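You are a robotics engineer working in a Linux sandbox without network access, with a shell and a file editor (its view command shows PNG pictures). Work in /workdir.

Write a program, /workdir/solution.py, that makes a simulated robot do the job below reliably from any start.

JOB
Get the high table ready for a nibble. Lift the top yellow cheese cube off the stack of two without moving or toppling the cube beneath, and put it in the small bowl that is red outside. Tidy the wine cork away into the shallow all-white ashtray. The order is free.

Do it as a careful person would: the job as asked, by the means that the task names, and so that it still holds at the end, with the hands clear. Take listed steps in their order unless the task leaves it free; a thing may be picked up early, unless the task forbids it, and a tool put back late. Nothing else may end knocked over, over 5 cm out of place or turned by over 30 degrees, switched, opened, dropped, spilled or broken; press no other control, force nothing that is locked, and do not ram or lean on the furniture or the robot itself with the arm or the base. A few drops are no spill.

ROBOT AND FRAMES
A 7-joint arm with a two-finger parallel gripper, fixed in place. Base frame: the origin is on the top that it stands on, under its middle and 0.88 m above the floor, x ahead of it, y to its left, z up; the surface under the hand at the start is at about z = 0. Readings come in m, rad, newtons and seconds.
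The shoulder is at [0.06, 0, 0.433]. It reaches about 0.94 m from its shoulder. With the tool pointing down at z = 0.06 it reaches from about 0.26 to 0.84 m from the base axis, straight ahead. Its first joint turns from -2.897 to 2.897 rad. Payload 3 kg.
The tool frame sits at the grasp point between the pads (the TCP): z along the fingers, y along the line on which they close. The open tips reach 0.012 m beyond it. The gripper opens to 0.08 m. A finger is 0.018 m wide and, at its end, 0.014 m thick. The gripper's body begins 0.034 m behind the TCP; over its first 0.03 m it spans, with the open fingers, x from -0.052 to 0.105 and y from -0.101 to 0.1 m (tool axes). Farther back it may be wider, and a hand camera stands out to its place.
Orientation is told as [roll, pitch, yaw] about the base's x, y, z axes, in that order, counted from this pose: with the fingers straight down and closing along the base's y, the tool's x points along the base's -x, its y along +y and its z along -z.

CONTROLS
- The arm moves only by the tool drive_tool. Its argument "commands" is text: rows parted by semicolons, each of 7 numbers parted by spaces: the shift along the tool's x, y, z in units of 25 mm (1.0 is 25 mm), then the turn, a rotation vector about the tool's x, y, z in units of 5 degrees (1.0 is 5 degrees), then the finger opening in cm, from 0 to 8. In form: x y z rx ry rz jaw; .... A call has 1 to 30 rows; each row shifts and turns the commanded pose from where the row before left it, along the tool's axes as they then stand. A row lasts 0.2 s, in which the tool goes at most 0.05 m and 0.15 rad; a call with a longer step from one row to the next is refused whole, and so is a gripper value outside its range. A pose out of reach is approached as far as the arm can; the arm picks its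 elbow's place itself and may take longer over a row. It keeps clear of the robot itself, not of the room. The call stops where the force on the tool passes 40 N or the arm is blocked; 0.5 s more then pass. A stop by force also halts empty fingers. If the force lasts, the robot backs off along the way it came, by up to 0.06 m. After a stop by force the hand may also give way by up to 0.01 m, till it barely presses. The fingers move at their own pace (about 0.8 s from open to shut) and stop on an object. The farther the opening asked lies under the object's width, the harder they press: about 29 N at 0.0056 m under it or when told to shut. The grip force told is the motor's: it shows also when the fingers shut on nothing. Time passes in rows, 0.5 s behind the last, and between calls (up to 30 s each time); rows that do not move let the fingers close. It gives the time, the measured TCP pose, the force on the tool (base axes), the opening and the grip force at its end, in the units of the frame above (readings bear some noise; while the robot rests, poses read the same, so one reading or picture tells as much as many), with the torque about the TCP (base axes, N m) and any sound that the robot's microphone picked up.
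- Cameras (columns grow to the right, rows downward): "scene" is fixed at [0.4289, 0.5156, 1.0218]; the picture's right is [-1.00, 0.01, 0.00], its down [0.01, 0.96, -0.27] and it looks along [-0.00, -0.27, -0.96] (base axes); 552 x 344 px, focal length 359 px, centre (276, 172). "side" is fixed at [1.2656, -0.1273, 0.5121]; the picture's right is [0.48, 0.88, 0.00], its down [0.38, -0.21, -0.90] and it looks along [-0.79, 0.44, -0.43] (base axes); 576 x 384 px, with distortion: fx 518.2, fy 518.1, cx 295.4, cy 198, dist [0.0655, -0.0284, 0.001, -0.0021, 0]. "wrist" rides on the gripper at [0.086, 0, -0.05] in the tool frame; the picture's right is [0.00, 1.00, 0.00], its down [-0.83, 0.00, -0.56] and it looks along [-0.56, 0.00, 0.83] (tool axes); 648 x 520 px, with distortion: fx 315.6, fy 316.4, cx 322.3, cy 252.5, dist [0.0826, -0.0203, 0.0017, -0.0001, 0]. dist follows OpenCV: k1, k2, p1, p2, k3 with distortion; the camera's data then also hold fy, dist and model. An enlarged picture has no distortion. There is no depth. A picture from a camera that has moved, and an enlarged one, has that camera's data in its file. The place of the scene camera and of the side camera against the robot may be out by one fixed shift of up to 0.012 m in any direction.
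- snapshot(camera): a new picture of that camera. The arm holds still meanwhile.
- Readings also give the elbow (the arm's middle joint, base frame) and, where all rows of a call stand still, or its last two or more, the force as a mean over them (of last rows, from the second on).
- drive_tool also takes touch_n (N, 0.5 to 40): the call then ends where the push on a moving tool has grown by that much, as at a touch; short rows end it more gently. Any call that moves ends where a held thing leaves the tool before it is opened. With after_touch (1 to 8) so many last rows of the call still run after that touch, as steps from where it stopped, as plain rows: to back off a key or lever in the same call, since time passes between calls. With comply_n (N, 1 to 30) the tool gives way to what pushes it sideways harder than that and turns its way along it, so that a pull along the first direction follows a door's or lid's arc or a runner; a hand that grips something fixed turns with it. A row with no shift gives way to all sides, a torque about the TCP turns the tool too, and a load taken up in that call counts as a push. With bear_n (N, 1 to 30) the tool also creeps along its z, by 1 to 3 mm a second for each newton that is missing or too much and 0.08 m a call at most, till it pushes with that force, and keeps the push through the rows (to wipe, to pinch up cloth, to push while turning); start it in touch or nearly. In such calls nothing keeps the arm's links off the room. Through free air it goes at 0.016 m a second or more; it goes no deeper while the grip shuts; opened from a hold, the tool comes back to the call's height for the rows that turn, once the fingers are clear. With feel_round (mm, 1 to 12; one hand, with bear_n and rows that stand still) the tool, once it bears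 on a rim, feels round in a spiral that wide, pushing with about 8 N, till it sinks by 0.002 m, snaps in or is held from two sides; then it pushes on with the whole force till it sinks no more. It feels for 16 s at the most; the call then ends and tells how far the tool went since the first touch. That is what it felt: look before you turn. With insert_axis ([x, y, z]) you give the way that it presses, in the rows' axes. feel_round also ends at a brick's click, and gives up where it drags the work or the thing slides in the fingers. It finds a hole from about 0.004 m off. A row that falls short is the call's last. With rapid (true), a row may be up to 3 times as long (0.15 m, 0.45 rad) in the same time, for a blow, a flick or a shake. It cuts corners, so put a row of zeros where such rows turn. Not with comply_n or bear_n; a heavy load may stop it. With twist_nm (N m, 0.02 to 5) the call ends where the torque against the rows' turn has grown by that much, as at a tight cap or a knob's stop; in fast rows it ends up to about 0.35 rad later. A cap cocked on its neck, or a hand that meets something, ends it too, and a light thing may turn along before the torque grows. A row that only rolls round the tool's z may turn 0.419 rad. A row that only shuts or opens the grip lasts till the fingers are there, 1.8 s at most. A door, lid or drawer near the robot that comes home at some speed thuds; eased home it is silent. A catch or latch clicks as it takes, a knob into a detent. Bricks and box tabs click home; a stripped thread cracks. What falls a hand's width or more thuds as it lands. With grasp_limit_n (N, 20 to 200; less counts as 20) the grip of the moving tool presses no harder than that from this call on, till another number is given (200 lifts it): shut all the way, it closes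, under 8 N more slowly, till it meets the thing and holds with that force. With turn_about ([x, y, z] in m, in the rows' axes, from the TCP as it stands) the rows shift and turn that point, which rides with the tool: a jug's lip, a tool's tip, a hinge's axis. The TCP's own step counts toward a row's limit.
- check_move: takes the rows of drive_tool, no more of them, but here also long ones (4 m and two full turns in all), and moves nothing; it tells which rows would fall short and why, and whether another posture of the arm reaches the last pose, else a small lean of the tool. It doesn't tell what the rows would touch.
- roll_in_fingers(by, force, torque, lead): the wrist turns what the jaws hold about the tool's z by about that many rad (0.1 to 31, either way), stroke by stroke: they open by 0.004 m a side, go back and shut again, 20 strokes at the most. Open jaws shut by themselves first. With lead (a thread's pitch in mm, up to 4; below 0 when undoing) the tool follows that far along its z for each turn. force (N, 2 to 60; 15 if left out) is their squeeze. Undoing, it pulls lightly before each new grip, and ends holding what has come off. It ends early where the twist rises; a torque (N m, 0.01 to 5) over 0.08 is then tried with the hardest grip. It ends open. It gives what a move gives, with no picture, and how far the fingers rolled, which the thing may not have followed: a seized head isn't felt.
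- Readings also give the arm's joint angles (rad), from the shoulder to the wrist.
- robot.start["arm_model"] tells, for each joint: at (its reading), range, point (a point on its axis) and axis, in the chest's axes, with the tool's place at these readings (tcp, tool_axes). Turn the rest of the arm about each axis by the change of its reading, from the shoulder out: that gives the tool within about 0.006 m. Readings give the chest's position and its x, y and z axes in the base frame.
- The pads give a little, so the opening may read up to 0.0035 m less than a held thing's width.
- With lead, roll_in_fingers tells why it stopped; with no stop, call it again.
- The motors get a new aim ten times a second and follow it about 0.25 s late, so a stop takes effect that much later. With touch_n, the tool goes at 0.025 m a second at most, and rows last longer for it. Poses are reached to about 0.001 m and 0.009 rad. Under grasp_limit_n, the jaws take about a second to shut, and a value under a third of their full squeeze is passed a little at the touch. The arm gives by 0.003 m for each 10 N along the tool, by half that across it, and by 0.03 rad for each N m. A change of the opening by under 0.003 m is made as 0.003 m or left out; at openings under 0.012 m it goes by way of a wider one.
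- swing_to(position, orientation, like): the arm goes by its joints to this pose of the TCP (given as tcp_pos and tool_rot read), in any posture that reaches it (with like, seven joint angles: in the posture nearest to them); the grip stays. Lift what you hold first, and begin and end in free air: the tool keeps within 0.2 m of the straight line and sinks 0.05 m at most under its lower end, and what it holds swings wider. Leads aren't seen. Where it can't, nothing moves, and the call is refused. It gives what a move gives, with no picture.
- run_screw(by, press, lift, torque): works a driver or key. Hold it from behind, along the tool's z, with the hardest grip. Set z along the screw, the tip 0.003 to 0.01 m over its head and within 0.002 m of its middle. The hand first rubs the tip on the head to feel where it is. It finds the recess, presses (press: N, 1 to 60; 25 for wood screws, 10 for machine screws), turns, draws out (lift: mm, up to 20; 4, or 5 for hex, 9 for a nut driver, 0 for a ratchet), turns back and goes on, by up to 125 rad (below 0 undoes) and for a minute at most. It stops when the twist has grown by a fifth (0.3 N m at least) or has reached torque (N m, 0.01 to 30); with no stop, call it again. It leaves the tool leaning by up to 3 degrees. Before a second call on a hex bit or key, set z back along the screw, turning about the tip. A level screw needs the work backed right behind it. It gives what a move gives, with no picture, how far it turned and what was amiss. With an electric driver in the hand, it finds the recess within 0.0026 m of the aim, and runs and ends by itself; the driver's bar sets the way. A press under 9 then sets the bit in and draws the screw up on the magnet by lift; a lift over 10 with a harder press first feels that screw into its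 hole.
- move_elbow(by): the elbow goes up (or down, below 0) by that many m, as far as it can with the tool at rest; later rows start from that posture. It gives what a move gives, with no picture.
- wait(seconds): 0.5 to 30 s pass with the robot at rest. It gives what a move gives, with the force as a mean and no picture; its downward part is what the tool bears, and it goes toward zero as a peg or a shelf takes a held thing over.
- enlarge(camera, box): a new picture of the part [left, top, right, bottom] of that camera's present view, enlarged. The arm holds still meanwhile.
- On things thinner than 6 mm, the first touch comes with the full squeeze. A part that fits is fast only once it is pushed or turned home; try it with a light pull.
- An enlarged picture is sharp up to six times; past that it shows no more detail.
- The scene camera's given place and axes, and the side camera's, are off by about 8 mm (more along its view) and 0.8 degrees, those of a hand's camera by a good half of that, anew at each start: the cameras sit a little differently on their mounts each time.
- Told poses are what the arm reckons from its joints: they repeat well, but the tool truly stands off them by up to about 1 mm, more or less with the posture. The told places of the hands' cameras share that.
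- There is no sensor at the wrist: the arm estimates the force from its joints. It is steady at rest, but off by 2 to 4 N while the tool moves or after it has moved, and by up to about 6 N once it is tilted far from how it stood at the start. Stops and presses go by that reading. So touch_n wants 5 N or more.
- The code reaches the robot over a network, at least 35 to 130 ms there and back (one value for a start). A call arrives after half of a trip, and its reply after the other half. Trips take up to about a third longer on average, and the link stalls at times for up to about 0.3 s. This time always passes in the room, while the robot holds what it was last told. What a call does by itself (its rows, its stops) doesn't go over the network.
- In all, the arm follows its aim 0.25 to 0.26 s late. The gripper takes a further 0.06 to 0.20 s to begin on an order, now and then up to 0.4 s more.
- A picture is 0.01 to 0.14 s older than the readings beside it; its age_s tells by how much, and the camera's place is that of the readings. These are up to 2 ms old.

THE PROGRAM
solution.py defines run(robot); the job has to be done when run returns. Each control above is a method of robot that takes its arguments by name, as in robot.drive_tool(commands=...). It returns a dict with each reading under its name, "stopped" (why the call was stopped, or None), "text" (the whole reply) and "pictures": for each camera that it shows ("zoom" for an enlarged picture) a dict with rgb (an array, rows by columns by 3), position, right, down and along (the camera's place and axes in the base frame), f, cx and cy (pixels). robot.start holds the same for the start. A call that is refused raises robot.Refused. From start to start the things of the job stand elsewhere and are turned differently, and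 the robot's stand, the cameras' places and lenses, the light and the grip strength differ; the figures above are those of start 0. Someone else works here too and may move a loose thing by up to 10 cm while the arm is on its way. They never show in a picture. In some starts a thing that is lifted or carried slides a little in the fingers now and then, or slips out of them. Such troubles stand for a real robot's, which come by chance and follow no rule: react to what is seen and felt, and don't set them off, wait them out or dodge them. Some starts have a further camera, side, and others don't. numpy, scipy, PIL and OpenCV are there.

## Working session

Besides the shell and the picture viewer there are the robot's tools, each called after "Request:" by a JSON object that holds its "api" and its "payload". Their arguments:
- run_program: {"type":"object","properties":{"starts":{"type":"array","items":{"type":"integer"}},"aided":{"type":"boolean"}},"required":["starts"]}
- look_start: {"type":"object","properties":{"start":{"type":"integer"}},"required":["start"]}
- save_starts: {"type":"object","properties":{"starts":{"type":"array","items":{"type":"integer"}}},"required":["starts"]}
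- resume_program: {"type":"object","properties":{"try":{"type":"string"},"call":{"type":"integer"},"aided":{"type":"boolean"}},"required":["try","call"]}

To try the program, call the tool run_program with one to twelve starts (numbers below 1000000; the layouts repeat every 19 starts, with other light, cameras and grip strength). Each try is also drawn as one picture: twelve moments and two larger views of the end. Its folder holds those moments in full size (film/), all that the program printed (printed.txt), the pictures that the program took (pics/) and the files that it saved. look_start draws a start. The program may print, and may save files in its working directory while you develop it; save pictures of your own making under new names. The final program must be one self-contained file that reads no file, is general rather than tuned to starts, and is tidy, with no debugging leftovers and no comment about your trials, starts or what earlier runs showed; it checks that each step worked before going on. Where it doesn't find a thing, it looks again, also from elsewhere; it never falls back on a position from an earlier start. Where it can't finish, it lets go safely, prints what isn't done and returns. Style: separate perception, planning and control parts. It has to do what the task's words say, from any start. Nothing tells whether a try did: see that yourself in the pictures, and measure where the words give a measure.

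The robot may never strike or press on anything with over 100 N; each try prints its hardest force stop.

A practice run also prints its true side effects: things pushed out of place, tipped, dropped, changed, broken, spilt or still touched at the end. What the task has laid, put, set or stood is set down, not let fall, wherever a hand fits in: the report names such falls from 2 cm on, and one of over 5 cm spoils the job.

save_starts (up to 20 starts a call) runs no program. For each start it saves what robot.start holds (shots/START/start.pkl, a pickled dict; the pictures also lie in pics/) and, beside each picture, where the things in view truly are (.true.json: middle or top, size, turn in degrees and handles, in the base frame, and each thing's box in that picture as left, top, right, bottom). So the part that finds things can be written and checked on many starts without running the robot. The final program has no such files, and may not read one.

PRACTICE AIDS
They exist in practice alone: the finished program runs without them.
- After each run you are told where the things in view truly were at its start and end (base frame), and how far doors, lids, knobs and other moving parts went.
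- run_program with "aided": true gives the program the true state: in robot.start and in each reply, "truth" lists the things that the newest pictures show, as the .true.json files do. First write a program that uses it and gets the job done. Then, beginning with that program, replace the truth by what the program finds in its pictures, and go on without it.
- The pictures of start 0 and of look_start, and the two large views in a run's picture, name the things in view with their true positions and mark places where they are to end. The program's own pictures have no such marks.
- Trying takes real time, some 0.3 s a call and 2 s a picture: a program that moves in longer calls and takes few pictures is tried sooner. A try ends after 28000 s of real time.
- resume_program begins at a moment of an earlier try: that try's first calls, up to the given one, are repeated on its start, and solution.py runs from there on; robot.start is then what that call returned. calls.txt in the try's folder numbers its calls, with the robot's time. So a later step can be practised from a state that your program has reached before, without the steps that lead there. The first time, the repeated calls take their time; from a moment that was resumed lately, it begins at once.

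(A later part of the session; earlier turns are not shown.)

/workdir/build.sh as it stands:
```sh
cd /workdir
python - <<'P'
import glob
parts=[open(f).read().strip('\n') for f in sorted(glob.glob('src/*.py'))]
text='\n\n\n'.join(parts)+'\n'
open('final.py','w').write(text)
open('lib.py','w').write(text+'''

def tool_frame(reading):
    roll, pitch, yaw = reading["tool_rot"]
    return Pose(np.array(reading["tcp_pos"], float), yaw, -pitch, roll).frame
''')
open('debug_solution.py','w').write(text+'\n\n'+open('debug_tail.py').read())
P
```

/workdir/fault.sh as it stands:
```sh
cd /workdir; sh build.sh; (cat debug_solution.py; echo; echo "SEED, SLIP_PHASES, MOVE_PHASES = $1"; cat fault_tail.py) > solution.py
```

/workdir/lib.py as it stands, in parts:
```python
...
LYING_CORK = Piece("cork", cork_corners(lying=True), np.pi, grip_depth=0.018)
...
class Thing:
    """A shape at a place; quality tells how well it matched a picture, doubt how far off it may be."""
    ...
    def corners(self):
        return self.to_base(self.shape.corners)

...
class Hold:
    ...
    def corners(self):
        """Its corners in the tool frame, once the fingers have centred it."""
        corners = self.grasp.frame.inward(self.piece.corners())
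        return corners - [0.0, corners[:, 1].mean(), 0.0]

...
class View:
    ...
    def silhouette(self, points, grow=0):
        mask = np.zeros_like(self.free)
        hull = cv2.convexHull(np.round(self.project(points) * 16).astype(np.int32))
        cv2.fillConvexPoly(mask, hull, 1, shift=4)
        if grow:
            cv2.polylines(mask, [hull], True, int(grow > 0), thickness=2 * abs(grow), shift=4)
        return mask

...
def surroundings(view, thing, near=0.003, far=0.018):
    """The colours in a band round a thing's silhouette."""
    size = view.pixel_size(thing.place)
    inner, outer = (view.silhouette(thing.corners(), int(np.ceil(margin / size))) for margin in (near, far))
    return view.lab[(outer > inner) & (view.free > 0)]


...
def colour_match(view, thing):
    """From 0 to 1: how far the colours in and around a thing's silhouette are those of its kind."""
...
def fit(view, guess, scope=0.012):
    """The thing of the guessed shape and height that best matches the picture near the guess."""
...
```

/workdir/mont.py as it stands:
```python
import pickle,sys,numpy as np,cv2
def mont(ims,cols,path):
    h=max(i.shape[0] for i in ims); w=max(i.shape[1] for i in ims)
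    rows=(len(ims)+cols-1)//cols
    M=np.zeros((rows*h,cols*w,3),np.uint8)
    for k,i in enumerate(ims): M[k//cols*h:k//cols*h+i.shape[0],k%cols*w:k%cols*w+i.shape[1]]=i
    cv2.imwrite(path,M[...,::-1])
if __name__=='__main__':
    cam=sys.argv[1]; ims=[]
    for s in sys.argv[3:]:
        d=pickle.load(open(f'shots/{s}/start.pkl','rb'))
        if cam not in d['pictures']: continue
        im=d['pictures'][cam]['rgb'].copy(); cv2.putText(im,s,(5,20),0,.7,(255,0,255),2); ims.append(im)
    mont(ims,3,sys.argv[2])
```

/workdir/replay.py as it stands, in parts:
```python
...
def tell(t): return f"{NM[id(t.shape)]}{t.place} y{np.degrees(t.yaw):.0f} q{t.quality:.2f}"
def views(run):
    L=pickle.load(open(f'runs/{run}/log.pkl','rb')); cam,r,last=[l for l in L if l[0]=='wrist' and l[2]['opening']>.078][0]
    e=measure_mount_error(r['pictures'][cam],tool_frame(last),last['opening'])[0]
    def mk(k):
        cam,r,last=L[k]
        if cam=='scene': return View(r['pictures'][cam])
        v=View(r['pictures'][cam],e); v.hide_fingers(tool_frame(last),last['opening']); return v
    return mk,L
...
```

```bash
cd /workdir && sed -n 800,1143p final.py; cat debug_tail.py fault_tail.py
```

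```text
class Arm:
    """Moves the hand, and knows from the readings where it is and whether it still holds its load."""

    def __init__(self, robot):
        self.robot, self.reading = robot, robot.start
        self.jaw = self.free_opening = WIDE_OPEN
        self.hold = None

    @property
    def pose(self):
        roll, pitch, yaw = self.reading["tool_rot"]
        return Pose(np.array(self.reading["tcp_pos"], float), yaw, -pitch, roll)

    @property
    def opening(self):
        return self.reading["opening"]

    def commands(self, poses):
        rows, previous = [], self.pose.frame
        for frame in (pose.frame for pose in poses):
            shift = previous.inward(frame.origin) / 0.025
            turn = Rotation.from_matrix(previous.axes.T @ frame.axes).as_rotvec(degrees=True) / 5
            rows.append(" ".join(f"{value:.4f}" for value in (*shift, *turn, 100 * self.jaw)))
            previous = frame
        return "; ".join(rows)

    def drive(self, poses, **options):
        try:
            self.reading = self.robot.drive_tool(commands=self.commands(poses), **options)
        except self.robot.Refused as refusal:
            raise Setback(f"a move was refused ({refusal})") from refusal
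        if self.hold:
            self.check_hold()

    def check_hold(self):
        if self.reading["stopped"]:
            self.reading = {**self.robot.wait(seconds=1.0), "stopped": self.reading["stopped"]}
        if self.opening < 0.6 * self.hold.width:
            lost, self.hold = self.hold, None
            raise Slip(f"the {lost.piece.shape.kind} slipped out of the fingers")

    def can_reach(self, pose):
        """Whether the arm gets above a pose, and from there down to it."""
        way = sweep(self.pose, pose.at_height(HOVER), FAST)
        way = way[::-3][::-1] + [pose]
        try:
            return "would fall short" not in self.robot.check_move(commands=self.commands(way))
        except self.robot.Refused:
            return False

    def move(self, goal, step, bulge=0.0, tolerance=0.004):
        """Go to a pose through free air."""
        for _ in range(4):
            self.drive(sweep(self.pose, goal, step, bulge)[:ROWS_PER_CALL])
            if self.reading["stopped"]:
                raise Setback(f"a move was stopped ({self.reading['stopped']})")
            error, bulge = np.linalg.norm(self.pose.position - goal.position), 0.0
            if error < tolerance:
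                return
        if error > 0.006:
            raise Setback("a pose is out of reach")

    def rise(self):
        if self.pose.position[2] < HOVER - 0.005:
            self.move(self.pose.at_height(HOVER), SLOW)

    def travel(self, goal, bulge=0.0):
        self.rise()
        self.move(goal, CAREFUL if self.hold else FAST, bulge)

    def lower(self, goal):
        """Go gently straight down to a pose. Returns how far above it something holds the hand up."""
        if level_distance(self.pose.position, goal.position) > 0.002:
            self.move(goal.at_height(self.pose.position[2]), SLOW, tolerance=0.002)
        touched_at = np.inf
        for _ in range(4):
            self.drive(sweep(self.pose, goal, SLOW)[:ROWS_PER_CALL], touch_n=TOUCH_FORCE)
            height = self.pose.position[2] - goal.position[2]
            # The force reading can mimic a touch, so only a second stop at the same height counts.
            if height < 0.0015 or height > touched_at - 0.0015:
                break
            touched_at = height
        return height

    def grip(self, piece):
        """Shut the fingers on a piece, and check by their opening that they hold it as planned."""
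        hold = Hold(piece, self.pose)
        self.jaw, self.free_opening = 0.0, hold.width + RELEASE_PLAY
        self.drive([self.pose], grasp_limit_n=GRIP_FORCE)
        if abs(self.opening - hold.width) > 0.005:
            raise Setback(f"the fingers missed the {piece.shape.kind}")
        self.hold = hold

    def let_go(self):
        """Open the fingers just enough to free what may be between them, and draw the hand up."""
        if self.jaw == 0:
            self.jaw, self.hold = max(self.free_opening, self.opening + RELEASE_PLAY), None
            self.drive([self.pose])
        self.rise()


# ======================================================================================
# The job
# ======================================================================================

ERRANDS = {"cheese": "bowl", "cork": "ashtray"}
LOWER_CUBE = "lower cube"
ATTEMPTS = 6
CLOSE_UP_DOUBT = 0.004


class Scout:
    """Takes the pictures, and keeps track of the things by name."""

    def __init__(self, robot, arm):
        self.robot, self.arm = robot, arm
        self.mount_error, self.mount_quality = np.zeros(6), 0.4
        self.known = {}
        self.stack = None
        self.view_twist = 0.0
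        self.leads = self.rough_sightings(robot.start["pictures"])

    def snapshot(self, camera):
        return self.robot.snapshot(camera=camera)["pictures"][camera]

    def wrist_view(self, picture=None):
        picture = picture or self.snapshot("wrist")
        tool, opening = self.arm.pose.frame, self.arm.opening
        if self.mount_quality < 0.85 and opening > WIDE_OPEN - 0.002:
            error, quality = measure_mount_error(picture, tool, opening)
            if quality > self.mount_quality:
                self.mount_error, self.mount_quality = error, quality
        view = View(picture, self.mount_error)
        view.hide_fingers(tool, opening)
        if self.arm.hold:
            load = tool.outward(self.arm.hold.corners)
            view.hide(np.r_[load, load - UP * 0.012], grow=10)
        return view

    def name_of(self, thing):
        if thing.shape is CUBE and self.stack and thing.apart(self.stack) < 0.012 + thing.doubt:
            return LOWER_CUBE
        return thing.shape.kind

    def rough_sightings(self, pictures):
        views = View(pictures["scene"]), self.wrist_view(pictures["wrist"])
        things = [thing for view in views for thing in inventory(view)]
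        return sorted(things, key=lambda thing: thing.doubt - thing.quality)

    def glance(self):
        """What the wrist camera shows from here, by name. Close-ups renew what is known."""
        view, seen = self.wrist_view(), {}
        for thing in inventory(view, self.known.values()):
            seen.setdefault(self.name_of(thing), thing)
        for name, thing in list(self.known.items()):
            if name not in seen and view.shows(thing.corners()).all():
                del self.known[name]
        close = {name: thing for name, thing in seen.items() if thing.doubt < CLOSE_UP_DOUBT}
        self.known.update(close)
        if "cheese" in close and close["cheese"].shape is STACK:
            self.stack = close["cheese"]
            self.known.pop(LOWER_CUBE, None)
        return seen

    def still_sees(self, thing):
        """Whether a thing stands where it stood a moment ago."""
        now = fit(self.wrist_view(), thing, scope=0.004)
        return now.quality > 0.3 and now.agrees_with(thing)

    def places_to_look(self, name):
        """Where it was last, where the first pictures showed it, then what new pictures from elsewhere show."""
        def places(things):
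            return [thing.place for thing in things if self.name_of(thing) == name][:3]

        first_leads = places(self.leads)
        self.leads = [thing for thing in self.leads if thing.shape.kind != name]
        if name in self.known:
            yield self.known[name].place
        yield from first_leads
        if name == "cheese" and self.stack:
            yield self.stack.place
        for pose in survey_poses(polar(self.arm.pose.position)[1]):
            self.arm.travel(pose)
            yield from places(self.rough_sightings({camera: self.snapshot(camera) for camera in ("scene", "wrist")}))

    def look_at(self, place, twist):
        self.arm.travel(viewpoint(place, twist))
        return self.glance()

    def locate(self, name):
        """Find a thing and look at it from close by. Returns all that this last look shows."""
        visited = []
        for place in self.places_to_look(name):
            while all(level_distance(place, other) > 0.04 for other in visited):
                visited.append(place)
                seen = self.look_at(place, self.view_twist)
                if name in seen:
                    if level_distance(seen[name].place, place) < 0.07:
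                        self.known[name] = seen[name]
                        return seen
                    place = seen[name].place
        raise Setback(f"the {name} is nowhere to be seen")

    def others(self, *names):
        return [thing for name, thing in self.known.items() if name not in names]


class Job:
    """Picks and places the pieces, checks each step, and tries again where one did not work."""

    def __init__(self, robot):
        self.arm = Arm(robot)
        self.scout = Scout(robot, self.arm)

    def approach(self, name, plan, leeway):
        """Bring the hand down to the pose that plan(thing) gives for a thing, following it if it moves.

        A touch may end the way down up to leeway above that pose. Returns the thing.
        """
        doubted = None
        for _ in range(ATTEMPTS):
            thing = self.scout.known.get(name) or self.scout.locate(name)[name]
            above = plan(thing).at_height(HOVER)
            self.arm.rise()
            bulge = bulge_round(self.arm.pose, above, self.scout.others(name)) if self.arm.hold else 0.0
            self.arm.travel(above, bulge)
            now = self.scout.glance().get(name)
            if now is None or now.doubt >= CLOSE_UP_DOUBT:
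                self.scout.known[name] = now or thing
                self.scout.locate(name)
            elif now.apart(thing) < 0.015 and now.shape is thing.shape:
                if abs(wrap(now.yaw - thing.yaw, now.shape.symmetry or 1.0)) < 0.12:
                    now = replace(now, yaw=thing.yaw)    # the steeper look before tells the turn better
                arrived = self.arm.lower(plan(now)) < leeway
                if arrived and ((doubted and doubted.agrees_with(now)) or self.scout.still_sees(now)):
                    return now
                doubted = now if arrived else None
                self.arm.rise()
        raise Setback(f"the hand does not get down to the {name}")

    def pick(self, name, dish):
        wanted_lean = min(lean_to_reach(dish), MOST_GRASP_LEAN)

        def plan(piece):
            for pose, opening in islice(grasps(piece, wanted_lean, self.scout.others(name)), 30):
                if self.arm.can_reach(pose):
                    self.arm.jaw = opening
                    return pose
            raise Setback(f"the fingers cannot get round the {name}")

        self.scout.locate(name)
        piece = self.approach(name, plan, leeway=0.003)
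        if piece.shape is STACK:
            lower = replace(piece, shape=CUBE)
            self.arm.grip(replace(lower, place=piece.place + UP * CUBE.height))
            self.scout.known[LOWER_CUBE] = lower
        else:
            self.arm.grip(piece)
        del self.scout.known[name]
        self.arm.rise()

    def place(self, dish_name):
        hold = self.arm.hold

        def plan(dish):
            for pose in islice(releases(hold, dish, self.scout.others(hold.piece.shape.kind)), 12):
                if self.arm.can_reach(pose):
                    return pose
            raise Setback(f"the hand cannot get into the {dish_name}")

        # A piece that has slid down in the fingers meets the floor of the dish early.
        self.approach(dish_name, plan, leeway=hold.piece.shape.grip_depth)
        self.arm.let_go()

    def put_back(self):
        """Set a piece that cannot be delivered down where it came from."""
        hold = self.arm.hold
        self.arm.travel(hold.grasp.at_height(HOVER))
        self.arm.lower(hold.grasp.at_height(hold.grasp.position[2] - hold.piece.place[2]))
        self.scout.known[hold.piece.shape.kind] = hold.piece

    def recover(self):
        """After a setback, get the hand empty and clear of everything."""
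        for _ in range(3):
            try:
                if self.arm.hold:
                    self.put_back()
                self.arm.let_go()
                return
            except Setback as setback:
                print(f"Trouble: {setback}.")

    def is_in(self, piece, dish):
        """Whether a piece lies in its dish. Near the wall, it takes two viewpoints to tell floor from rim."""
        if piece is None or not dish.holds(piece):
            return False
        if piece.apart(dish) < 0.015:
            return True
        again = self.scout.look_at(dish.place, 1.3 if self.scout.view_twist <= 0 else -0.6).get(piece.shape.kind)
        return again is not None and again.agrees_with(piece)

    def put_away(self, name, dish_name):
        """Get a piece into its dish. Returns whether it was seen lying there."""
        setbacks = 0
        for attempt in range(ATTEMPTS + 1):
            self.arm.jaw = WIDE_OPEN
            self.scout.view_twist = (0.0, 0.0, 0.8, -0.8)[setbacks % 4]
            try:
                seen = self.scout.locate(dish_name)
                if self.is_in(seen.get(name), seen[dish_name]):
                    return True
                if attempt < ATTEMPTS:
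                    self.pick(name, seen[dish_name])
                    self.place(dish_name)
            except Setback as setback:
                print(f"Trouble: {setback}.")
                if isinstance(setback, Slip):
                    self.scout.known[name] = Thing(PIECES[name][-1], np.r_[self.arm.pose.position[:2], 0.0])
                setbacks += 1
                self.recover()
        return False

    def withdraw(self):
        """Raise the hand over the stack's place, and tell whether the lower cube still stands there."""
        try:
            place = self.scout.stack.place if self.scout.stack else self.arm.pose.position
            seen = self.scout.look_at(place, 0.0)
            return LOWER_CUBE in seen or "cheese" in seen and seen["cheese"].shape is STACK
        except Setback as setback:
            print(f"Trouble: {setback}.")
            return False


def run(robot):
    job = Job(robot)
    for name, dish_name in ERRANDS.items():
        if job.put_away(name, dish_name):
            print(f"The {name} is in the {dish_name}.")
        else:
            print(f"Not done: the {name} is not in the {dish_name}.")
    if not job.withdraw():
        print("The lower cube was not seen in its place.")
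_run = run
def run(robot):
    import pickle, time, traceback
    out = open('trace.txt', 'w'); log = []
    np.set_printoptions(precision=4, suppress=True, linewidth=200)
    names = {id(v): k for k, v in globals().items() if isinstance(v, (Piece, Dish))}
    def say(*a): print(*a, file=out, flush=True)
    def tell(t): return f"{names[id(t.shape)]}{t.place} y{np.degrees(t.yaw):.0f} q{t.quality:.2f}"
    class Spy:
        Refused = robot.Refused; start = robot.start; last = robot.start
        def __getattr__(s, name):
            def call(**k):
                r = getattr(robot, name)(**k)
                if name in ('drive_tool', 'wait'):
                    Spy.last = r
                    say(name, k.get('commands', '').count(';') + 1, {a: b for a, b in k.items() if a != 'commands'}, r['clock'], r['tcp_pos'], r['tool_rot'], 'F', r['ft_force'], 'w', r['opening'], r['finger_force'], r['stopped'], [(x, r[x]) for x in r if x not in robot.start and x not in ('stopped','text','mean force','truth') and not x.startswith('joints allow')])
                elif name == 'snapshot': log.append((k['camera'], r, Spy.last)); say('snap', len(log) - 1, k['camera'])
                else: say(name, r['text'][:160].replace('\n', ' | '))
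                return r
            return call
    inv, ft = inventory, Scout.still_sees
    def inventory2(*a):
        t = time.process_time(); r = inv(*a); say('   sees', '; '.join(map(tell, r)), '%.1fs' % (time.process_time() - t)); return r
    def still(s, t):
        r = ft(s, t); say('   still_sees', r)
        if not r: print('still_sees false', t.shape.kind)
        return r
    globals()['inventory'] = inventory2; Scout.still_sees = still
    try: _run(Spy())
    except Exception: traceback.print_exc(); say(traceback.format_exc()); raise
    finally:
        pickle.dump(log, open('log.pkl', 'wb')); print('pics', len(log), 'clock', Spy.last['clock'])
        globals()['inventory'] = inv; Scout.still_sees = ft
_run2 = run
def run(robot):
    rng = np.random.default_rng(int(robot.start['pictures']['wrist']['rgb'].sum()) + SEED)
    slips = {k: [(rng.choice(SLIP_PHASES), rng.uniform(0.1, 0.95))] if SLIP_PHASES else [] for k in ('cheese', 'cork')}
    moves = {k: rng.choice(MOVE_PHASES) for k in ('cheese', 'cork', 'bowl', 'ashtray')} if MOVE_PHASES else {}
    drive, glance = Arm.drive, Scout.glance
    def drive2(s, poses, **o):
        todo = slips[s.hold.piece.shape.kind] if s.hold else []
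        dz = poses[-1].position[2] - s.pose.position[2]
        phase = 'lift' if dz > .02 else 'down' if dz < -.02 else 'carry' if len(poses) > 4 else ''
        if todo and todo[0][0] == phase:
            k = max(1, int(todo.pop()[1] * len(poses)))
            s.robot.drive_tool(commands=s.commands(poses[:k]), **o)
            s.robot.drive_tool(commands='0 0 0 0 0 0 4')
            s.reading = {**s.robot.drive_tool(commands='0 0 0 0 0 0 0'), 'stopped': 'the held thing left the tool'}
            print('FAULT slip', phase, np.round(s.pose.position, 3)); s.check_hold()
        else: drive(s, poses, **o)
    def shifted(t, lo, hi):
        a = rng.uniform(0, 6.28); d = rng.uniform(lo, hi) * np.array([np.cos(a), np.sin(a), 0])
        return replace(t, place=t.place + d), d
    approach = Job.approach
    def approach2(s, name, plan, leeway):
        how = moves.pop(name, None)
        if how == 'early':
            s.scout.known[name], d = shifted(s.scout.known[name], .03, .1); print('FAULT early', name, np.round(d[:2], 3))
        if how == 'late':
            _, d = shifted(s.scout.known[name], .012, .06); n = [0]
            s.scout.known[name] = replace(s.scout.known[name], place=s.scout.known[name].place + d)
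            old = s.scout.known[name]
            def once(): del s.scout.glance; return {name: old}
            s.scout.glance = once; print('FAULT late', name, np.round(d[:2], 3))
        return approach(s, name, plan, leeway)
    Arm.drive, Job.approach = drive2, approach2
    try: _run2(robot)
    finally: Arm.drive, Job.approach = drive, approach
```

```bash
cd /workdir && sh fault.sh "0, ['lift','carry','carry','down'], []" && tail -n 45 solution.py | head -n 5; ls; ls runs 2>/dev/null | tail -n 5
```

```text
        if not r: print('still_sees false', t.shape.kind)
        return r
    globals()['inventory'] = inventory2; Scout.still_sees = still
    try: _run(Spy())
    except Exception: traceback.print_exc(); say(traceback.format_exc()); raise
base.py
build.sh
c.npy
data.py
debug_solution.py
debug_tail.py
det.pkl
fault.sh
fault_tail.py
final.py
geo.py
inv.pkl
lib.py
mont.py
ov.py
pics
replay.py
runs
shots
show.py
showlog.py
solution.py
src
start0
t_bad.py
t_cal.py
t_cal2.py
t_col.py
t_det.py
t_feat.py
t_glob.py
t_grasp.py
t_inv.py
t_ov.py
t_stat.py
tab.py
viz
012_start311
012_start312
012_start313
012_start314
012_start317
```

Request:
{"api": "run_program", "payload": {"starts": [301,305,320,321,322,323], "aided": true}}

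```text
start 301: the program ran to its end; ended at 62 s after 46 calls; force stops 0; side effects: none; picture: runs/013_start301/film.png
truly, at the start (base frame, m): hard cheese cube middle [0.365, 0.286, 0.036], turned 141.0 degrees; ramekin middle [0.567, 0.437, 0.021], turned -43.0 degrees; wine cork middle [0.222, 0.363, 0.01], turned 141.0 degrees; white ashtray middle [0.343, 0.442, 0.014], turned -109.0 degrees; hard cheese cube middle [0.365, 0.286, 0.012], turned 141.0 degrees
truly, at the end (base frame, m): hard cheese cube middle [0.565, 0.436, 0.017], turned 131.0 degrees; ramekin middle [0.567, 0.437, 0.021], turned -43.0 degrees; wine cork middle [0.345, 0.453, 0.019], turned 148.0 degrees; white ashtray middle [0.343, 0.442, 0.014], turned -109.0 degrees; hard cheese cube middle [0.365, 0.286, 0.012], turned 141.0 degrees
truly, parts that move: far beige bar stool seat turns from 0 (shut) to 360 (open) degrees: 0 at the start, 0 to 0 on the way, 0 at the end
FAULT slip down [0.567 0.438 0.066]
Trouble: the cheese slipped out of the fingers.
The cheese is in the bowl.
FAULT slip carry [0.303 0.421 0.09 ]
Trouble: the cork slipped out of the fingers.
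The cork is in the ashtray.
pics 12 clock 61.6

start 305: the program ran to its end; ended at 130 s after 89 calls; force stops 0; side effects: none; picture: runs/013_start305/film.png
truly, at the start (base frame, m): hard cheese cube middle [0.409, -0.161, 0.036], turned 87.0 degrees; ramekin middle [0.849, -0.155, 0.021], turned -61.0 degrees; wine cork middle [0.388, 0.0, 0.01], turned 87.0 degrees; white ashtray middle [0.408, 0.135, 0.014], turned -162.0 degrees; hard cheese cube middle [0.409, -0.161, 0.012], turned 87.0 degrees
truly, at the end (base frame, m): hard cheese cube middle [0.848, -0.156, 0.017], turned 79.0 degrees; ramekin middle [0.849, -0.155, 0.021], turned -61.0 degrees; wine cork middle [0.406, 0.133, 0.018], turned 22.0 degrees; white ashtray middle [0.408, 0.135, 0.014], turned -162.0 degrees; hard cheese cube middle [0.409, -0.161, 0.012], turned 87.0 degrees
truly, parts that move: far beige bar stool seat turns from 0 (shut) to 360 (open) degrees: 0 at the start, 0 to 0 on the way, 0 at the end; near beige bar stool seat turns from 0 (shut) to 360 (open) degrees: 0 at the start, 0 to 0 on the way, 0 at the end
FAULT slip carry [ 0.597 -0.183  0.09 ]
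Trouble: the cheese slipped out of the fingers.
The cheese is in the bowl.
FAULT slip carry [0.405 0.064 0.09 ]
Trouble: the cork slipped out of the fingers.
The cork is in the ashtray.
pics 25 clock 130.2

start 320: the program ran to its end; ended at 97 s after 73 calls; force stops 0; side effects: none; picture: runs/013_start320/film.png
truly, at the start (base frame, m): hard cheese cube middle [0.365, 0.286, 0.036], turned 141.0 degrees; ramekin middle [0.567, 0.437, 0.021], turned -43.0 degrees; wine cork middle [0.222, 0.363, 0.01], turned 141.0 degrees; white ashtray middle [0.343, 0.442, 0.014], turned -109.0 degrees; hard cheese cube middle [0.365, 0.286, 0.012], turned 141.0 degrees
truly, at the end (base frame, m): hard cheese cube middle [0.567, 0.436, 0.017], turned 132.0 degrees; ramekin middle [0.567, 0.437, 0.021], turned -43.0 degrees; wine cork middle [0.343, 0.441, 0.019], turned 148.0 degrees; white ashtray middle [0.343, 0.442, 0.014], turned -109.0 degrees; hard cheese cube middle [0.366, 0.286, 0.012], turned 141.0 degrees
truly, parts that move: far beige bar stool seat turns from 0 (shut) to 360 (open) degrees: 0 at the start, 0 to 0 on the way, 0 at the end; near beige bar stool seat turns from 0 (shut) to 360 (open) degrees: 0 at the start, 0 to 0 on the way, 0 at the end
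FAULT slip lift [0.366 0.286 0.047]
Trouble: a move was stopped (the held thing left the tool).
The cheese is in the bowl.
FAULT slip down [0.342 0.441 0.075]
Trouble: the cork slipped out of the fingers.
The cork is in the ashtray.
pics 18 clock 97.3

start 321: the program ran to its end; ended at 91 s after 66 calls; force stops 0; side effects: none; picture: runs/013_start321/film.png
truly, at the start (base frame, m): hard cheese cube middle [0.394, 0.232, 0.036], turned 129.0 degrees; ramekin middle [0.593, 0.259, 0.021], turned 12.0 degrees; wine cork middle [0.27, 0.337, 0.01], turned 129.0 degrees; white ashtray middle [0.204, 0.444, 0.014], turned 142.0 degrees; hard cheese cube middle [0.394, 0.232, 0.012], turned 129.0 degrees
truly, at the end (base frame, m): hard cheese cube middle [0.593, 0.258, 0.017], turned 116.0 degrees; ramekin middle [0.593, 0.259, 0.021], turned 12.0 degrees; wine cork middle [0.205, 0.442, 0.019], turned 163.0 degrees; white ashtray middle [0.204, 0.444, 0.014], turned 142.0 degrees; hard cheese cube middle [0.394, 0.232, 0.012], turned 129.0 degrees
truly, parts that move: far beige bar stool seat turns from 0 (shut) to 360 (open) degrees: 0 at the start, 0 to 0 on the way, 0 at the end; near beige bar stool seat turns from 0 (shut) to 360 (open) degrees: 0 at the start, 0 to 0 on the way, 0 at the end
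FAULT slip down [0.594 0.259 0.065]
Trouble: the cheese slipped out of the fingers.
The cheese is in the bowl.
FAULT slip lift [0.271 0.338 0.049]
Trouble: the cork slipped out of the fingers.
The cork is in the ashtray.
pics 18 clock 90.7

start 322: the program ran to its end; ended at 90 s after 59 calls; force stops 0; side effects: none; picture: runs/013_start322/film.png
truly, at the start (base frame, m): hard cheese cube middle [0.354, 0.225, 0.036], turned 133.0 degrees; ramekin middle [0.719, 0.408, 0.021], turned -70.0 degrees; wine cork middle [0.224, 0.323, 0.01], turned 133.0 degrees; white ashtray middle [0.341, 0.336, 0.014], turned -46.0 degrees; hard cheese cube middle [0.354, 0.225, 0.012], turned 133.0 degrees
truly, at the end (base frame, m): hard cheese cube middle [0.721, 0.409, 0.017], turned 121.0 degrees; ramekin middle [0.719, 0.408, 0.021], turned -70.0 degrees; wine cork middle [0.339, 0.335, 0.018], turned 50.0 degrees; white ashtray middle [0.341, 0.336, 0.014], turned -46.0 degrees; hard cheese cube middle [0.354, 0.225, 0.012], turned 133.0 degrees
truly, parts that move: far beige bar stool seat turns from 0 (shut) to 360 (open) degrees: 0 at the start, 0 to 0 on the way, 0 at the end; near beige bar stool seat turns from 0 (shut) to 360 (open) degrees: 0 at the start, 0 to 0 on the way, 0 at the end
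FAULT slip down [0.72  0.408 0.066]
Trouble: the cheese slipped out of the fingers.
The cheese is in the bowl.
still_sees false cork
FAULT slip down [0.34  0.335 0.075]
The cork is in the ashtray.
pics 15 clock 90.3

start 323: the program ran to its end; ended at 100 s after 66 calls; force stops 0; side effects: none; picture: runs/013_start323/film.png
truly, at the start (base frame, m): hard cheese cube middle [0.426, 0.231, 0.036], turned 130.0 degrees; ramekin middle [0.704, 0.111, 0.021], turned -72.0 degrees; wine cork middle [0.301, 0.335, 0.01], turned 130.0 degrees; white ashtray middle [0.644, 0.558, 0.014], turned -72.0 degrees; hard cheese cube middle [0.426, 0.231, 0.012], turned 130.0 degrees
truly, at the end (base frame, m): hard cheese cube middle [0.704, 0.112, 0.017], turned 100.0 degrees; ramekin middle [0.704, 0.111, 0.021], turned -72.0 degrees; wine cork middle [0.642, 0.557, 0.018], turned 134.0 degrees; white ashtray middle [0.644, 0.558, 0.014], turned -72.0 degrees; hard cheese cube middle [0.426, 0.231, 0.012], turned 130.0 degrees
truly, parts that move: far beige bar stool seat turns from 0 (shut) to 360 (open) degrees: 0 at the start, 0 to 0 on the way, 0 at the end; near beige bar stool seat turns from 0 (shut) to 360 (open) degrees: 0 at the start, 0 to 0 on the way, 0 at the end
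FAULT slip down [0.706 0.112 0.084]
Trouble: the cheese slipped out of the fingers.
The cheese is in the bowl.
FAULT slip carry [0.341 0.371 0.09 ]
Trouble: the cork slipped out of the fingers.
The cork is in the ashtray.
pics 18 clock 99.8
```

```bash
cd /workdir && cut -c1-260 runs/013_start322/trace.txt | tail -n 52; cat show.py replay.py
```

```text
drive_tool 5 {'touch_n': 8} 28.2 [0.7199, 0.4077, 0.0662] [0.0, -0.051, 0.557] F [0.4, 1.0, 1.4] w 0.0251 16.8 None []
drive_tool 1 {} 29.3 [0.7198, 0.4077, 0.0661] [0.0, -0.051, 0.557] F [0.4, 1.1, 1.4] w 0.0403 0.1 None []
drive_tool 1 {} 31.6 [0.7198, 0.4077, 0.0659] [0.0, -0.051, 0.557] F [0.3, 1.0, 1.4] w 0.0 15.9 None []
wait 1 {'seconds': 1.0} 33.3 [0.7198, 0.4077, 0.0659] [0.0, -0.051, 0.557] F [0.2, 1.0, 1.3] w 0.0 16.1 None []
drive_tool 1 {} 34.5 [0.7197, 0.4077, 0.0659] [0.0, -0.051, 0.557] F [0.3, 1.1, 1.3] w 0.03 0.1 None []
drive_tool 5 {} 36.2 [0.7198, 0.4076, 0.0901] [0.0, -0.051, 0.555] F [1.4, 1.8, 0.7] w 0.03 0.1 None []
drive_tool 3 {} 37.6 [0.7113, 0.4032, 0.1703] [0.0, 0.002, 0.555] F [0.7, 1.0, 0.8] w 0.0799 0.0 None []
snap 5 wrist
   sees CUBE[0.7214 0.4096 0.005 ] y32 q0.99; BOWL[0.7197 0.4085 0.    ] y-0 q0.95 0.6s
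drive_tool 14 {} 41.8 [0.3352, 0.3272, 0.1692] [0.0, -0.002, 0.869] F [1.5, 3.4, 0.2] w 0.0799 0.0 None []
snap 6 wrist
   sees CUBE[0.3543 0.2267 0.    ] y43 q1.00; ASHTRAY[0.341  0.3358 0.    ] y-0 q0.73; LYING_CORK[0.2252 0.3239 0.    ] y42 q0.63 0.6s
drive_tool 5 {} 44.3 [0.22, 0.3141, 0.1697] [0.002, 0.002, 1.101] F [-0.2, 2.2, 0.2] w 0.0799 0.0 None []
snap 7 wrist
   sees CUBE[0.3538 0.2266 0.    ] y43 q1.00; LYING_CORK[0.2249 0.3234 0.    ] y43 q0.90; ASHTRAY[0.3404 0.3359 0.    ] y-0 q0.78 0.6s
check_move every row is in reach
drive_tool 14 {} 49.0 [0.2253, 0.325, 0.0909] [-0.002, 0.005, 2.325] F [-0.3, -0.4, 0.2] w 0.065 0.2 None []
snap 8 wrist
   sees LYING_CORK[0.2236 0.3244 0.    ] y42 q0.78; ASHTRAY[0.3392 0.3353 0.    ] y-0 q0.50 0.4s
check_move every row is in reach
drive_tool 15 {'touch_n': 8} 54.0 [0.2231, 0.3239, 0.0146] [0.002, -0.003, 2.323] F [1.2, 1.6, 1.2] w 0.065 0.1 None []
snap 9 wrist
   still_sees False
drive_tool 15 {} 58.0 [0.2241, 0.3244, 0.0901] [0.002, -0.003, 2.323] F [0.5, 0.8, 0.2] w 0.065 0.0 None []
check_move every row is in reach
drive_tool 1 {} 59.0 [0.2233, 0.3234, 0.0902] [0.002, -0.004, 2.314] F [0.9, 1.2, 1.5] w 0.065 0.0 None []
snap 10 wrist
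   sees LYING_CORK[0.2235 0.3243 0.    ] y42 q0.76; ASHTRAY[0.3392 0.3353 0.    ] y-0 q0.52 0.6s
check_move every row is in reach
drive_tool 15 {'touch_n': 8} 64.2 [0.2242, 0.3245, 0.0139] [0.0, 0.003, 2.305] F [0.4, 1.6, 1.2] w 0.065 0.1 None []
drive_tool 1 {'grasp_limit_n': 20} 65.8 [0.2242, 0.3245, 0.014] [-0.002, 0.003, 2.305] F [0.6, 1.6, 1.5] w 0.0419 17.4 None []
drive_tool 15 {} 69.5 [0.2238, 0.325, 0.09] [-0.002, 0.005, 2.305] F [0.0, 1.0, 0.2] w 0.0419 18.1 None []
check_move every row is in reach
drive_tool 16 {} 73.6 [0.3394, 0.335, 0.0904] [0.004, -0.002, 0.879] F [0.5, 1.2, 0.8] w 0.0419 17.8 None []
snap 11 wrist
   sees CUBE[0.3545 0.2265 0.    ] y43 q0.99; ASHTRAY[0.3409 0.3359 0.    ] y-0 q0.81 0.4s
check_move every row is in reach
drive_tool 4 {'touch_n': 8} 75.7 [0.3397, 0.3348, 0.0747] [0.004, -0.002, 0.882] F [0.8, 1.6, 1.7] w 0.0419 18.1 None []
drive_tool 1 {} 76.6 [0.3397, 0.3346, 0.0749] [0.004, -0.002, 0.882] F [0.8, 1.5, 1.7] w 0.0419 17.9 None []
drive_tool 1 {} 77.4 [0.3397, 0.3346, 0.0748] [0.004, -0.002, 0.882] F [0.9, 1.5, 1.7] w 0.0419 17.8 None []
wait 1 {'seconds': 1.0} 79.0 [0.3397, 0.3346, 0.0748] [0.004, -0.002, 0.882] F [0.8, 1.4, 1.7] w 0.0419 17.3 None []
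drive_tool 10 {'touch_n': 8} 82.2 [0.3399, 0.3364, 0.0228] [-0.005, -0.002, 0.871] F [-0.1, 0.0, 2.4] w 0.0419 17.5 None []
snap 12 wrist
   still_sees True
drive_tool 1 {} 83.4 [0.3399, 0.3363, 0.0226] [-0.005, -0.002, 0.871] F [0.1, -0.1, 2.5] w 0.0459 0.1 None []
drive_tool 13 {} 86.7 [0.3399, 0.336, 0.0899] [-0.005, -0.002, 0.871] F [1.3, 0.6, -0.2] w 0.0459 0.2 None []
drive_tool 3 {} 87.9 [0.3345, 0.3282, 0.1693] [0.002, 0.002, 0.871] F [0.7, 2.2, -0.8] w 0.0799 0.0 None []
snap 13 wrist
   sees CUBE[0.3553 0.2262 0.    ] y43 q1.00; ASHTRAY[0.3416 0.3357 0.    ] y-0 q0.76; LYING_CORK[0.3407 0.3358 0.0085] y140 q0.72 0.7s
drive_tool 4 {} 90.3 [0.3473, 0.2205, 0.1703] [0.0, -0.005, 0.653] F [0.5, 2.4, 0.4] w 0.0799 0.0 None []
snap 14 wrist
   sees CUBE[0.3545 0.2258 0.    ] y43 q1.00; BOWL[0.7156 0.4055 0.    ] y0 q0.99; LYING_CORK[0.339  0.3341 0.0085] y139 q0.91; ASHTRAY[0.3413 0.3346 0.    ] y-0 q0.80; CUBE[0.7177 0.407  0.005 ] y30 q0.53 0.7s
import sys,pickle,cv2,numpy as np
from mont import mont
L=pickle.load(open(f'runs/{sys.argv[1]}/log.pkl','rb')); ims=[]
ks=[int(a) for a in sys.argv[2:]] or range(len(L))
for k in ks:
    cam,r,last=L[k]; im=r['pictures'][cam]['rgb'].copy(); sc=.62 if len(ks)<=6 else .45
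    im=cv2.resize(im,None,fx=sc,fy=sc,interpolation=cv2.INTER_AREA); cv2.putText(im,f"{k} t={last['clock']}",(4,16),0,.5,(255,0,255),1); ims.append(im)
mont(ims,3 if len(ks)<=6 else 4,'viz/s.png')
import sys,pickle,numpy as np
from lib import *
np.set_printoptions(precision=4,suppress=True,linewidth=200)
NM={id(v):k for k,v in dict(STACK=STACK,CUBE=CUBE,LY=LYING_CORK,ST=STANDING_CORK,BOWL=BOWL,ASH=ASHTRAY).items()}
def tell(t): return f"{NM[id(t.shape)]}{t.place} y{np.degrees(t.yaw):.0f} q{t.quality:.2f}"
def views(run):
    L=pickle.load(open(f'runs/{run}/log.pkl','rb')); cam,r,last=[l for l in L if l[0]=='wrist' and l[2]['opening']>.078][0]
    e=measure_mount_error(r['pictures'][cam],tool_frame(last),last['opening'])[0]
    def mk(k):
        cam,r,last=L[k]
        if cam=='scene': return View(r['pictures'][cam])
        v=View(r['pictures'][cam],e); v.hide_fingers(tool_frame(last),last['opening']); return v
    return mk,L
if __name__=='__main__':
    mk,L=views(sys.argv[1])
    for k in sys.argv[2:]: print(k,'; '.join(map(tell,inventory(mk(int(k))))))
```

```bash
cd /workdir && python show.py 013_start322 7 8 9 10 12 13
```

```text
(no output)
```

View /workdir/viz/s.png

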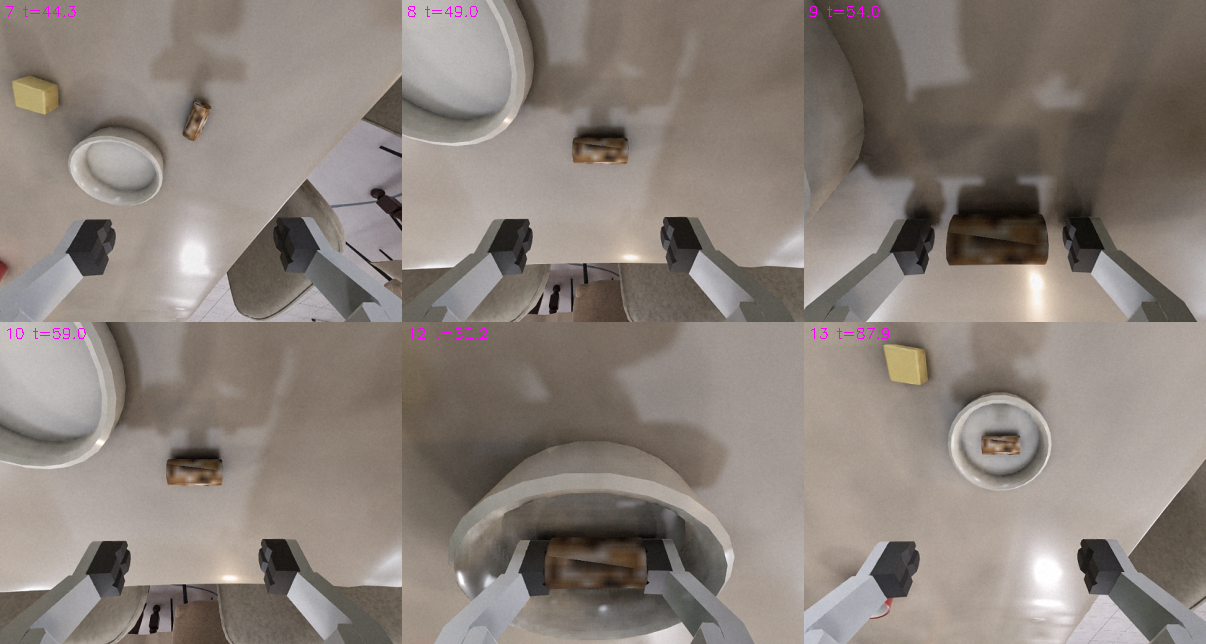

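```bash
cd /workdir && cat > t_still.py <<'E'
import sys,glob,re
from replay import *
mk,L=views('013_start322')
v=mk(9); t=Thing(LYING_CORK,np.array([0.2236,0.3244,0]),np.radians(42))
n=fit(v,t,0.004); print(tell(n),colour_match(v,n))
inner, outer = v.lab[(v.silhouette(n.corners()) & v.free) > 0], surroundings(v, n)
print(np.median(inner,0),np.median(outer,0), np.percentile(np.linalg.norm((outer-np.median(outer,0)) * [0.35, 1, 1], axis=1), 70))
E
python t_still.py; grep -l "still_sees False" runs/*/trace.txt; grep -c "still_sees True" runs/*/trace.txt | awk -F: '{s+=$2} END {print s}'
```

```text
LY[0.2237 0.3227 0.    ] y43 q0.12 0.17110010437474288
[19.0979  3.75   10.1406] [53.9429  2.4375  6.75  ] 10.43001009760169
runs/011_start303/trace.txt
runs/012_start310/trace.txt
runs/012_start311/trace.txt
runs/012_start312/trace.txt
runs/012_start314/trace.txt
runs/013_start322/trace.txt
173
```

```bash
cd /workdir && sh fault.sh "1, ['lift'], []"
```

```text
(no output)
```

Request:
{"api": "run_program", "payload": {"starts": [324,325,326,327,328,329], "aided": true}}

```text
start 324: the program ran to its end; ended at 114 s after 82 calls; force stops 0; side effects: none; picture: runs/014_start324/film.png
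truly, at the start (base frame, m): hard cheese cube middle [0.409, -0.161, 0.036], turned 87.0 degrees; ramekin middle [0.849, -0.155, 0.021], turned -61.0 degrees; wine cork middle [0.388, 0.0, 0.01], turned 87.0 degrees; white ashtray middle [0.408, 0.135, 0.014], turned -162.0 degrees; hard cheese cube middle [0.409, -0.161, 0.012], turned 87.0 degrees
truly, at the end (base frame, m): hard cheese cube middle [0.848, -0.154, 0.017], turned 78.0 degrees; ramekin middle [0.849, -0.155, 0.021], turned -61.0 degrees; wine cork middle [0.405, 0.133, 0.018], turned 112.0 degrees; white ashtray middle [0.408, 0.135, 0.014], turned -162.0 degrees; hard cheese cube middle [0.409, -0.161, 0.012], turned 88.0 degrees
truly, parts that move: far beige bar stool seat turns from 0 (shut) to 360 (open) degrees: 0 at the start, 0 to 0 on the way, 0 at the end; near beige bar stool seat turns from 0 (shut) to 360 (open) degrees: 0 at the start, 0 to 0 on the way, 0 at the end
FAULT slip lift [ 0.41  -0.161  0.069]
Trouble: the cheese slipped out of the fingers.
The cheese is in the bowl.
FAULT slip lift [0.391 0.001 0.033]
Trouble: the cork slipped out of the fingers.
The cork is in the ashtray.
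pics 23 clock 114.1

start 325: the program ran to its end; ended at 152 s after 93 calls; force stops 0; side effects: none; picture: runs/014_start325/film.png
truly, at the start (base frame, m): hard cheese cube middle [0.448, 0.203, 0.036], turned 130.0 degrees; ramekin middle [0.799, 0.263, 0.021], turned -96.0 degrees; wine cork middle [0.323, 0.306, 0.01], turned 130.0 degrees; white ashtray middle [0.62, 0.544, 0.014], turned 33.0 degrees; hard cheese cube middle [0.448, 0.203, 0.012], turned 130.0 degrees
truly, at the end (base frame, m): hard cheese cube middle [0.797, 0.262, 0.017], turned 109.0 degrees; ramekin middle [0.799, 0.263, 0.021], turned -96.0 degrees; wine cork middle [0.62, 0.545, 0.019], turned 135.0 degrees; white ashtray middle [0.62, 0.544, 0.014], turned 33.0 degrees; hard cheese cube middle [0.449, 0.203, 0.012], turned 130.0 degrees
truly, parts that move: near black bar stool seat turns from 0 (shut) to 360 (open) degrees: -0 at the start, -0 to -0 on the way, -0 at the end; far beige bar stool seat turns from 0 (shut) to 360 (open) degrees: 0 at the start, 0 to 0 on the way, 0 at the end; near beige bar stool seat turns from 0 (shut) to 360 (open) degrees: 0 at the start, 0 to 0 on the way, 0 at the end
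FAULT slip lift [0.447 0.202 0.048]
Trouble: a move was stopped (the held thing left the tool).
The cheese is in the bowl.
FAULT slip lift [0.322 0.306 0.023]
Trouble: a move was stopped (the held thing left the tool).
The cork is in the ashtray.
pics 23 clock 151.5

start 326: the program ran to its end; ended at 126 s after 91 calls; force stops 0; side effects: none; picture: runs/014_start326/film.png
truly, at the start (base frame, m): hard cheese cube middle [0.406, 0.264, 0.036], turned 132.0 degrees; ramekin middle [0.616, 0.285, 0.021], turned -35.0 degrees; wine cork middle [0.277, 0.363, 0.01], turned 132.0 degrees; white ashtray middle [0.488, 0.569, 0.014], turned 34.0 degrees; hard cheese cube middle [0.406, 0.264, 0.012], turned 132.0 degrees
truly, at the end (base frame, m): hard cheese cube middle [0.615, 0.284, 0.017], turned 117.0 degrees; ramekin middle [0.616, 0.285, 0.021], turned -35.0 degrees; wine cork middle [0.488, 0.568, 0.018], turned 143.0 degrees; white ashtray middle [0.488, 0.569, 0.014], turned 34.0 degrees; hard cheese cube middle [0.407, 0.265, 0.012], turned 132.0 degrees
truly, parts that move: far beige bar stool seat turns from 0 (shut) to 360 (open) degrees: 0 at the start, 0 to 0 on the way, 0 at the end; near beige bar stool seat turns from 0 (shut) to 360 (open) degrees: 0 at the start, 0 to 0 on the way, 0 at the end
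FAULT slip lift [0.407 0.266 0.058]
Trouble: a move was stopped (the held thing left the tool).
The cheese is in the bowl.
FAULT slip lift [0.278 0.364 0.016]
Trouble: a move was stopped (the held thing left the tool).
The cork is in the ashtray.
pics 23 clock 126.3

start 327: the program ran to its end; ended at 132 s after 86 calls; force stops 0; side effects: none; picture: runs/014_start327/film.png
truly, at the start (base frame, m): hard cheese cube middle [0.379, 0.27, 0.036], turned 135.0 degrees; ramekin middle [0.377, 0.512, 0.021], turned -48.0 degrees; wine cork middle [0.246, 0.364, 0.01], turned 135.0 degrees; white ashtray middle [0.522, 0.569, 0.014], turned -166.0 degrees; hard cheese cube middle [0.379, 0.27, 0.012], turned 135.0 degrees
truly, at the end (base frame, m): hard cheese cube middle [0.378, 0.513, 0.017], turned 147.0 degrees; ramekin middle [0.377, 0.512, 0.021], turned -48.0 degrees; wine cork middle [0.521, 0.567, 0.019], turned 142.0 degrees; white ashtray middle [0.522, 0.569, 0.014], turned -166.0 degrees; hard cheese cube middle [0.38, 0.271, 0.012], turned 135.0 degrees
truly, parts that move: near beige bar stool seat turns from 0 (shut) to 360 (open) degrees: 0 at the start, 0 to 0 on the way, 0 at the end; far beige bar stool seat turns from 0 (shut) to 360 (open) degrees: 0 at the start, 0 to 0 on the way, 0 at the end
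FAULT slip lift [0.38  0.271 0.071]
Trouble: the cheese slipped out of the fingers.
The cheese is in the bowl.
FAULT slip lift [0.247 0.365 0.022]
Trouble: a move was stopped (the held thing left the tool).
The cork is in the ashtray.
pics 23 clock 131.4

start 328: the program ran to its end; ended at 106 s after 81 calls; force stops 0; side effects: none; picture: runs/014_start328/film.png
truly, at the start (base frame, m): hard cheese cube middle [0.407, 0.238, 0.036], turned 132.0 degrees; ramekin middle [0.714, 0.346, 0.021], turned 43.0 degrees; wine cork middle [0.278, 0.337, 0.01], turned 132.0 degrees; white ashtray middle [0.348, 0.433, 0.014], turned 80.0 degrees; hard cheese cube middle [0.407, 0.238, 0.012], turned 132.0 degrees
truly, at the end (base frame, m): hard cheese cube middle [0.719, 0.349, 0.017], turned 118.0 degrees; ramekin middle [0.714, 0.346, 0.021], turned 43.0 degrees; wine cork middle [0.347, 0.433, 0.019], turned 147.0 degrees; white ashtray middle [0.348, 0.433, 0.014], turned 80.0 degrees; hard cheese cube middle [0.406, 0.238, 0.012], turned 132.0 degrees
truly, parts that move: far beige bar stool seat turns from 0 (shut) to 360 (open) degrees: 0 at the start, 0 to 0 on the way, 0 at the end; near beige bar stool seat turns from 0 (shut) to 360 (open) degrees: 0 at the start, 0 to 0 on the way, 0 at the end
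FAULT slip lift [0.407 0.239 0.084]
Trouble: the cheese slipped out of the fingers.
The cheese is in the bowl.
FAULT slip lift [0.278 0.338 0.082]
Trouble: the cork slipped out of the fingers.
The cork is in the ashtray.
pics 23 clock 105.7

start 329: the program ran to its end; ended at 130 s after 87 calls; force stops 0; side effects: none; picture: runs/014_start329/film.png
truly, at the start (base frame, m): hard cheese cube middle [0.397, 0.235, 0.036], turned 128.0 degrees; ramekin middle [0.547, 0.199, 0.021], turned 35.0 degrees; wine cork middle [0.275, 0.343, 0.01], turned 128.0 degrees; white ashtray middle [0.584, 0.607, 0.014], turned -154.0 degrees; hard cheese cube middle [0.397, 0.235, 0.012], turned 128.0 degrees
truly, at the end (base frame, m): hard cheese cube middle [0.548, 0.2, 0.017], turned 112.0 degrees; ramekin middle [0.547, 0.199, 0.021], turned 35.0 degrees; wine cork middle [0.583, 0.606, 0.019], turned 140.0 degrees; white ashtray middle [0.584, 0.607, 0.014], turned -154.0 degrees; hard cheese cube middle [0.397, 0.236, 0.012], turned 128.0 degrees
truly, parts that move: far beige bar stool seat turns from 0 (shut) to 360 (open) degrees: 0 at the start, 0 to 0 on the way, 0 at the end; near beige bar stool seat turns from 0 (shut) to 360 (open) degrees: 0 at the start, 0 to 0 on the way, 0 at the end
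FAULT slip lift [0.398 0.234 0.057]
Trouble: a move was stopped (the held thing left the tool).
The cheese is in the bowl.
FAULT slip lift [0.275 0.342 0.038]
Trouble: the cork slipped out of the fingers.
The cork is in the ashtray.
pics 23 clock 130.2
```

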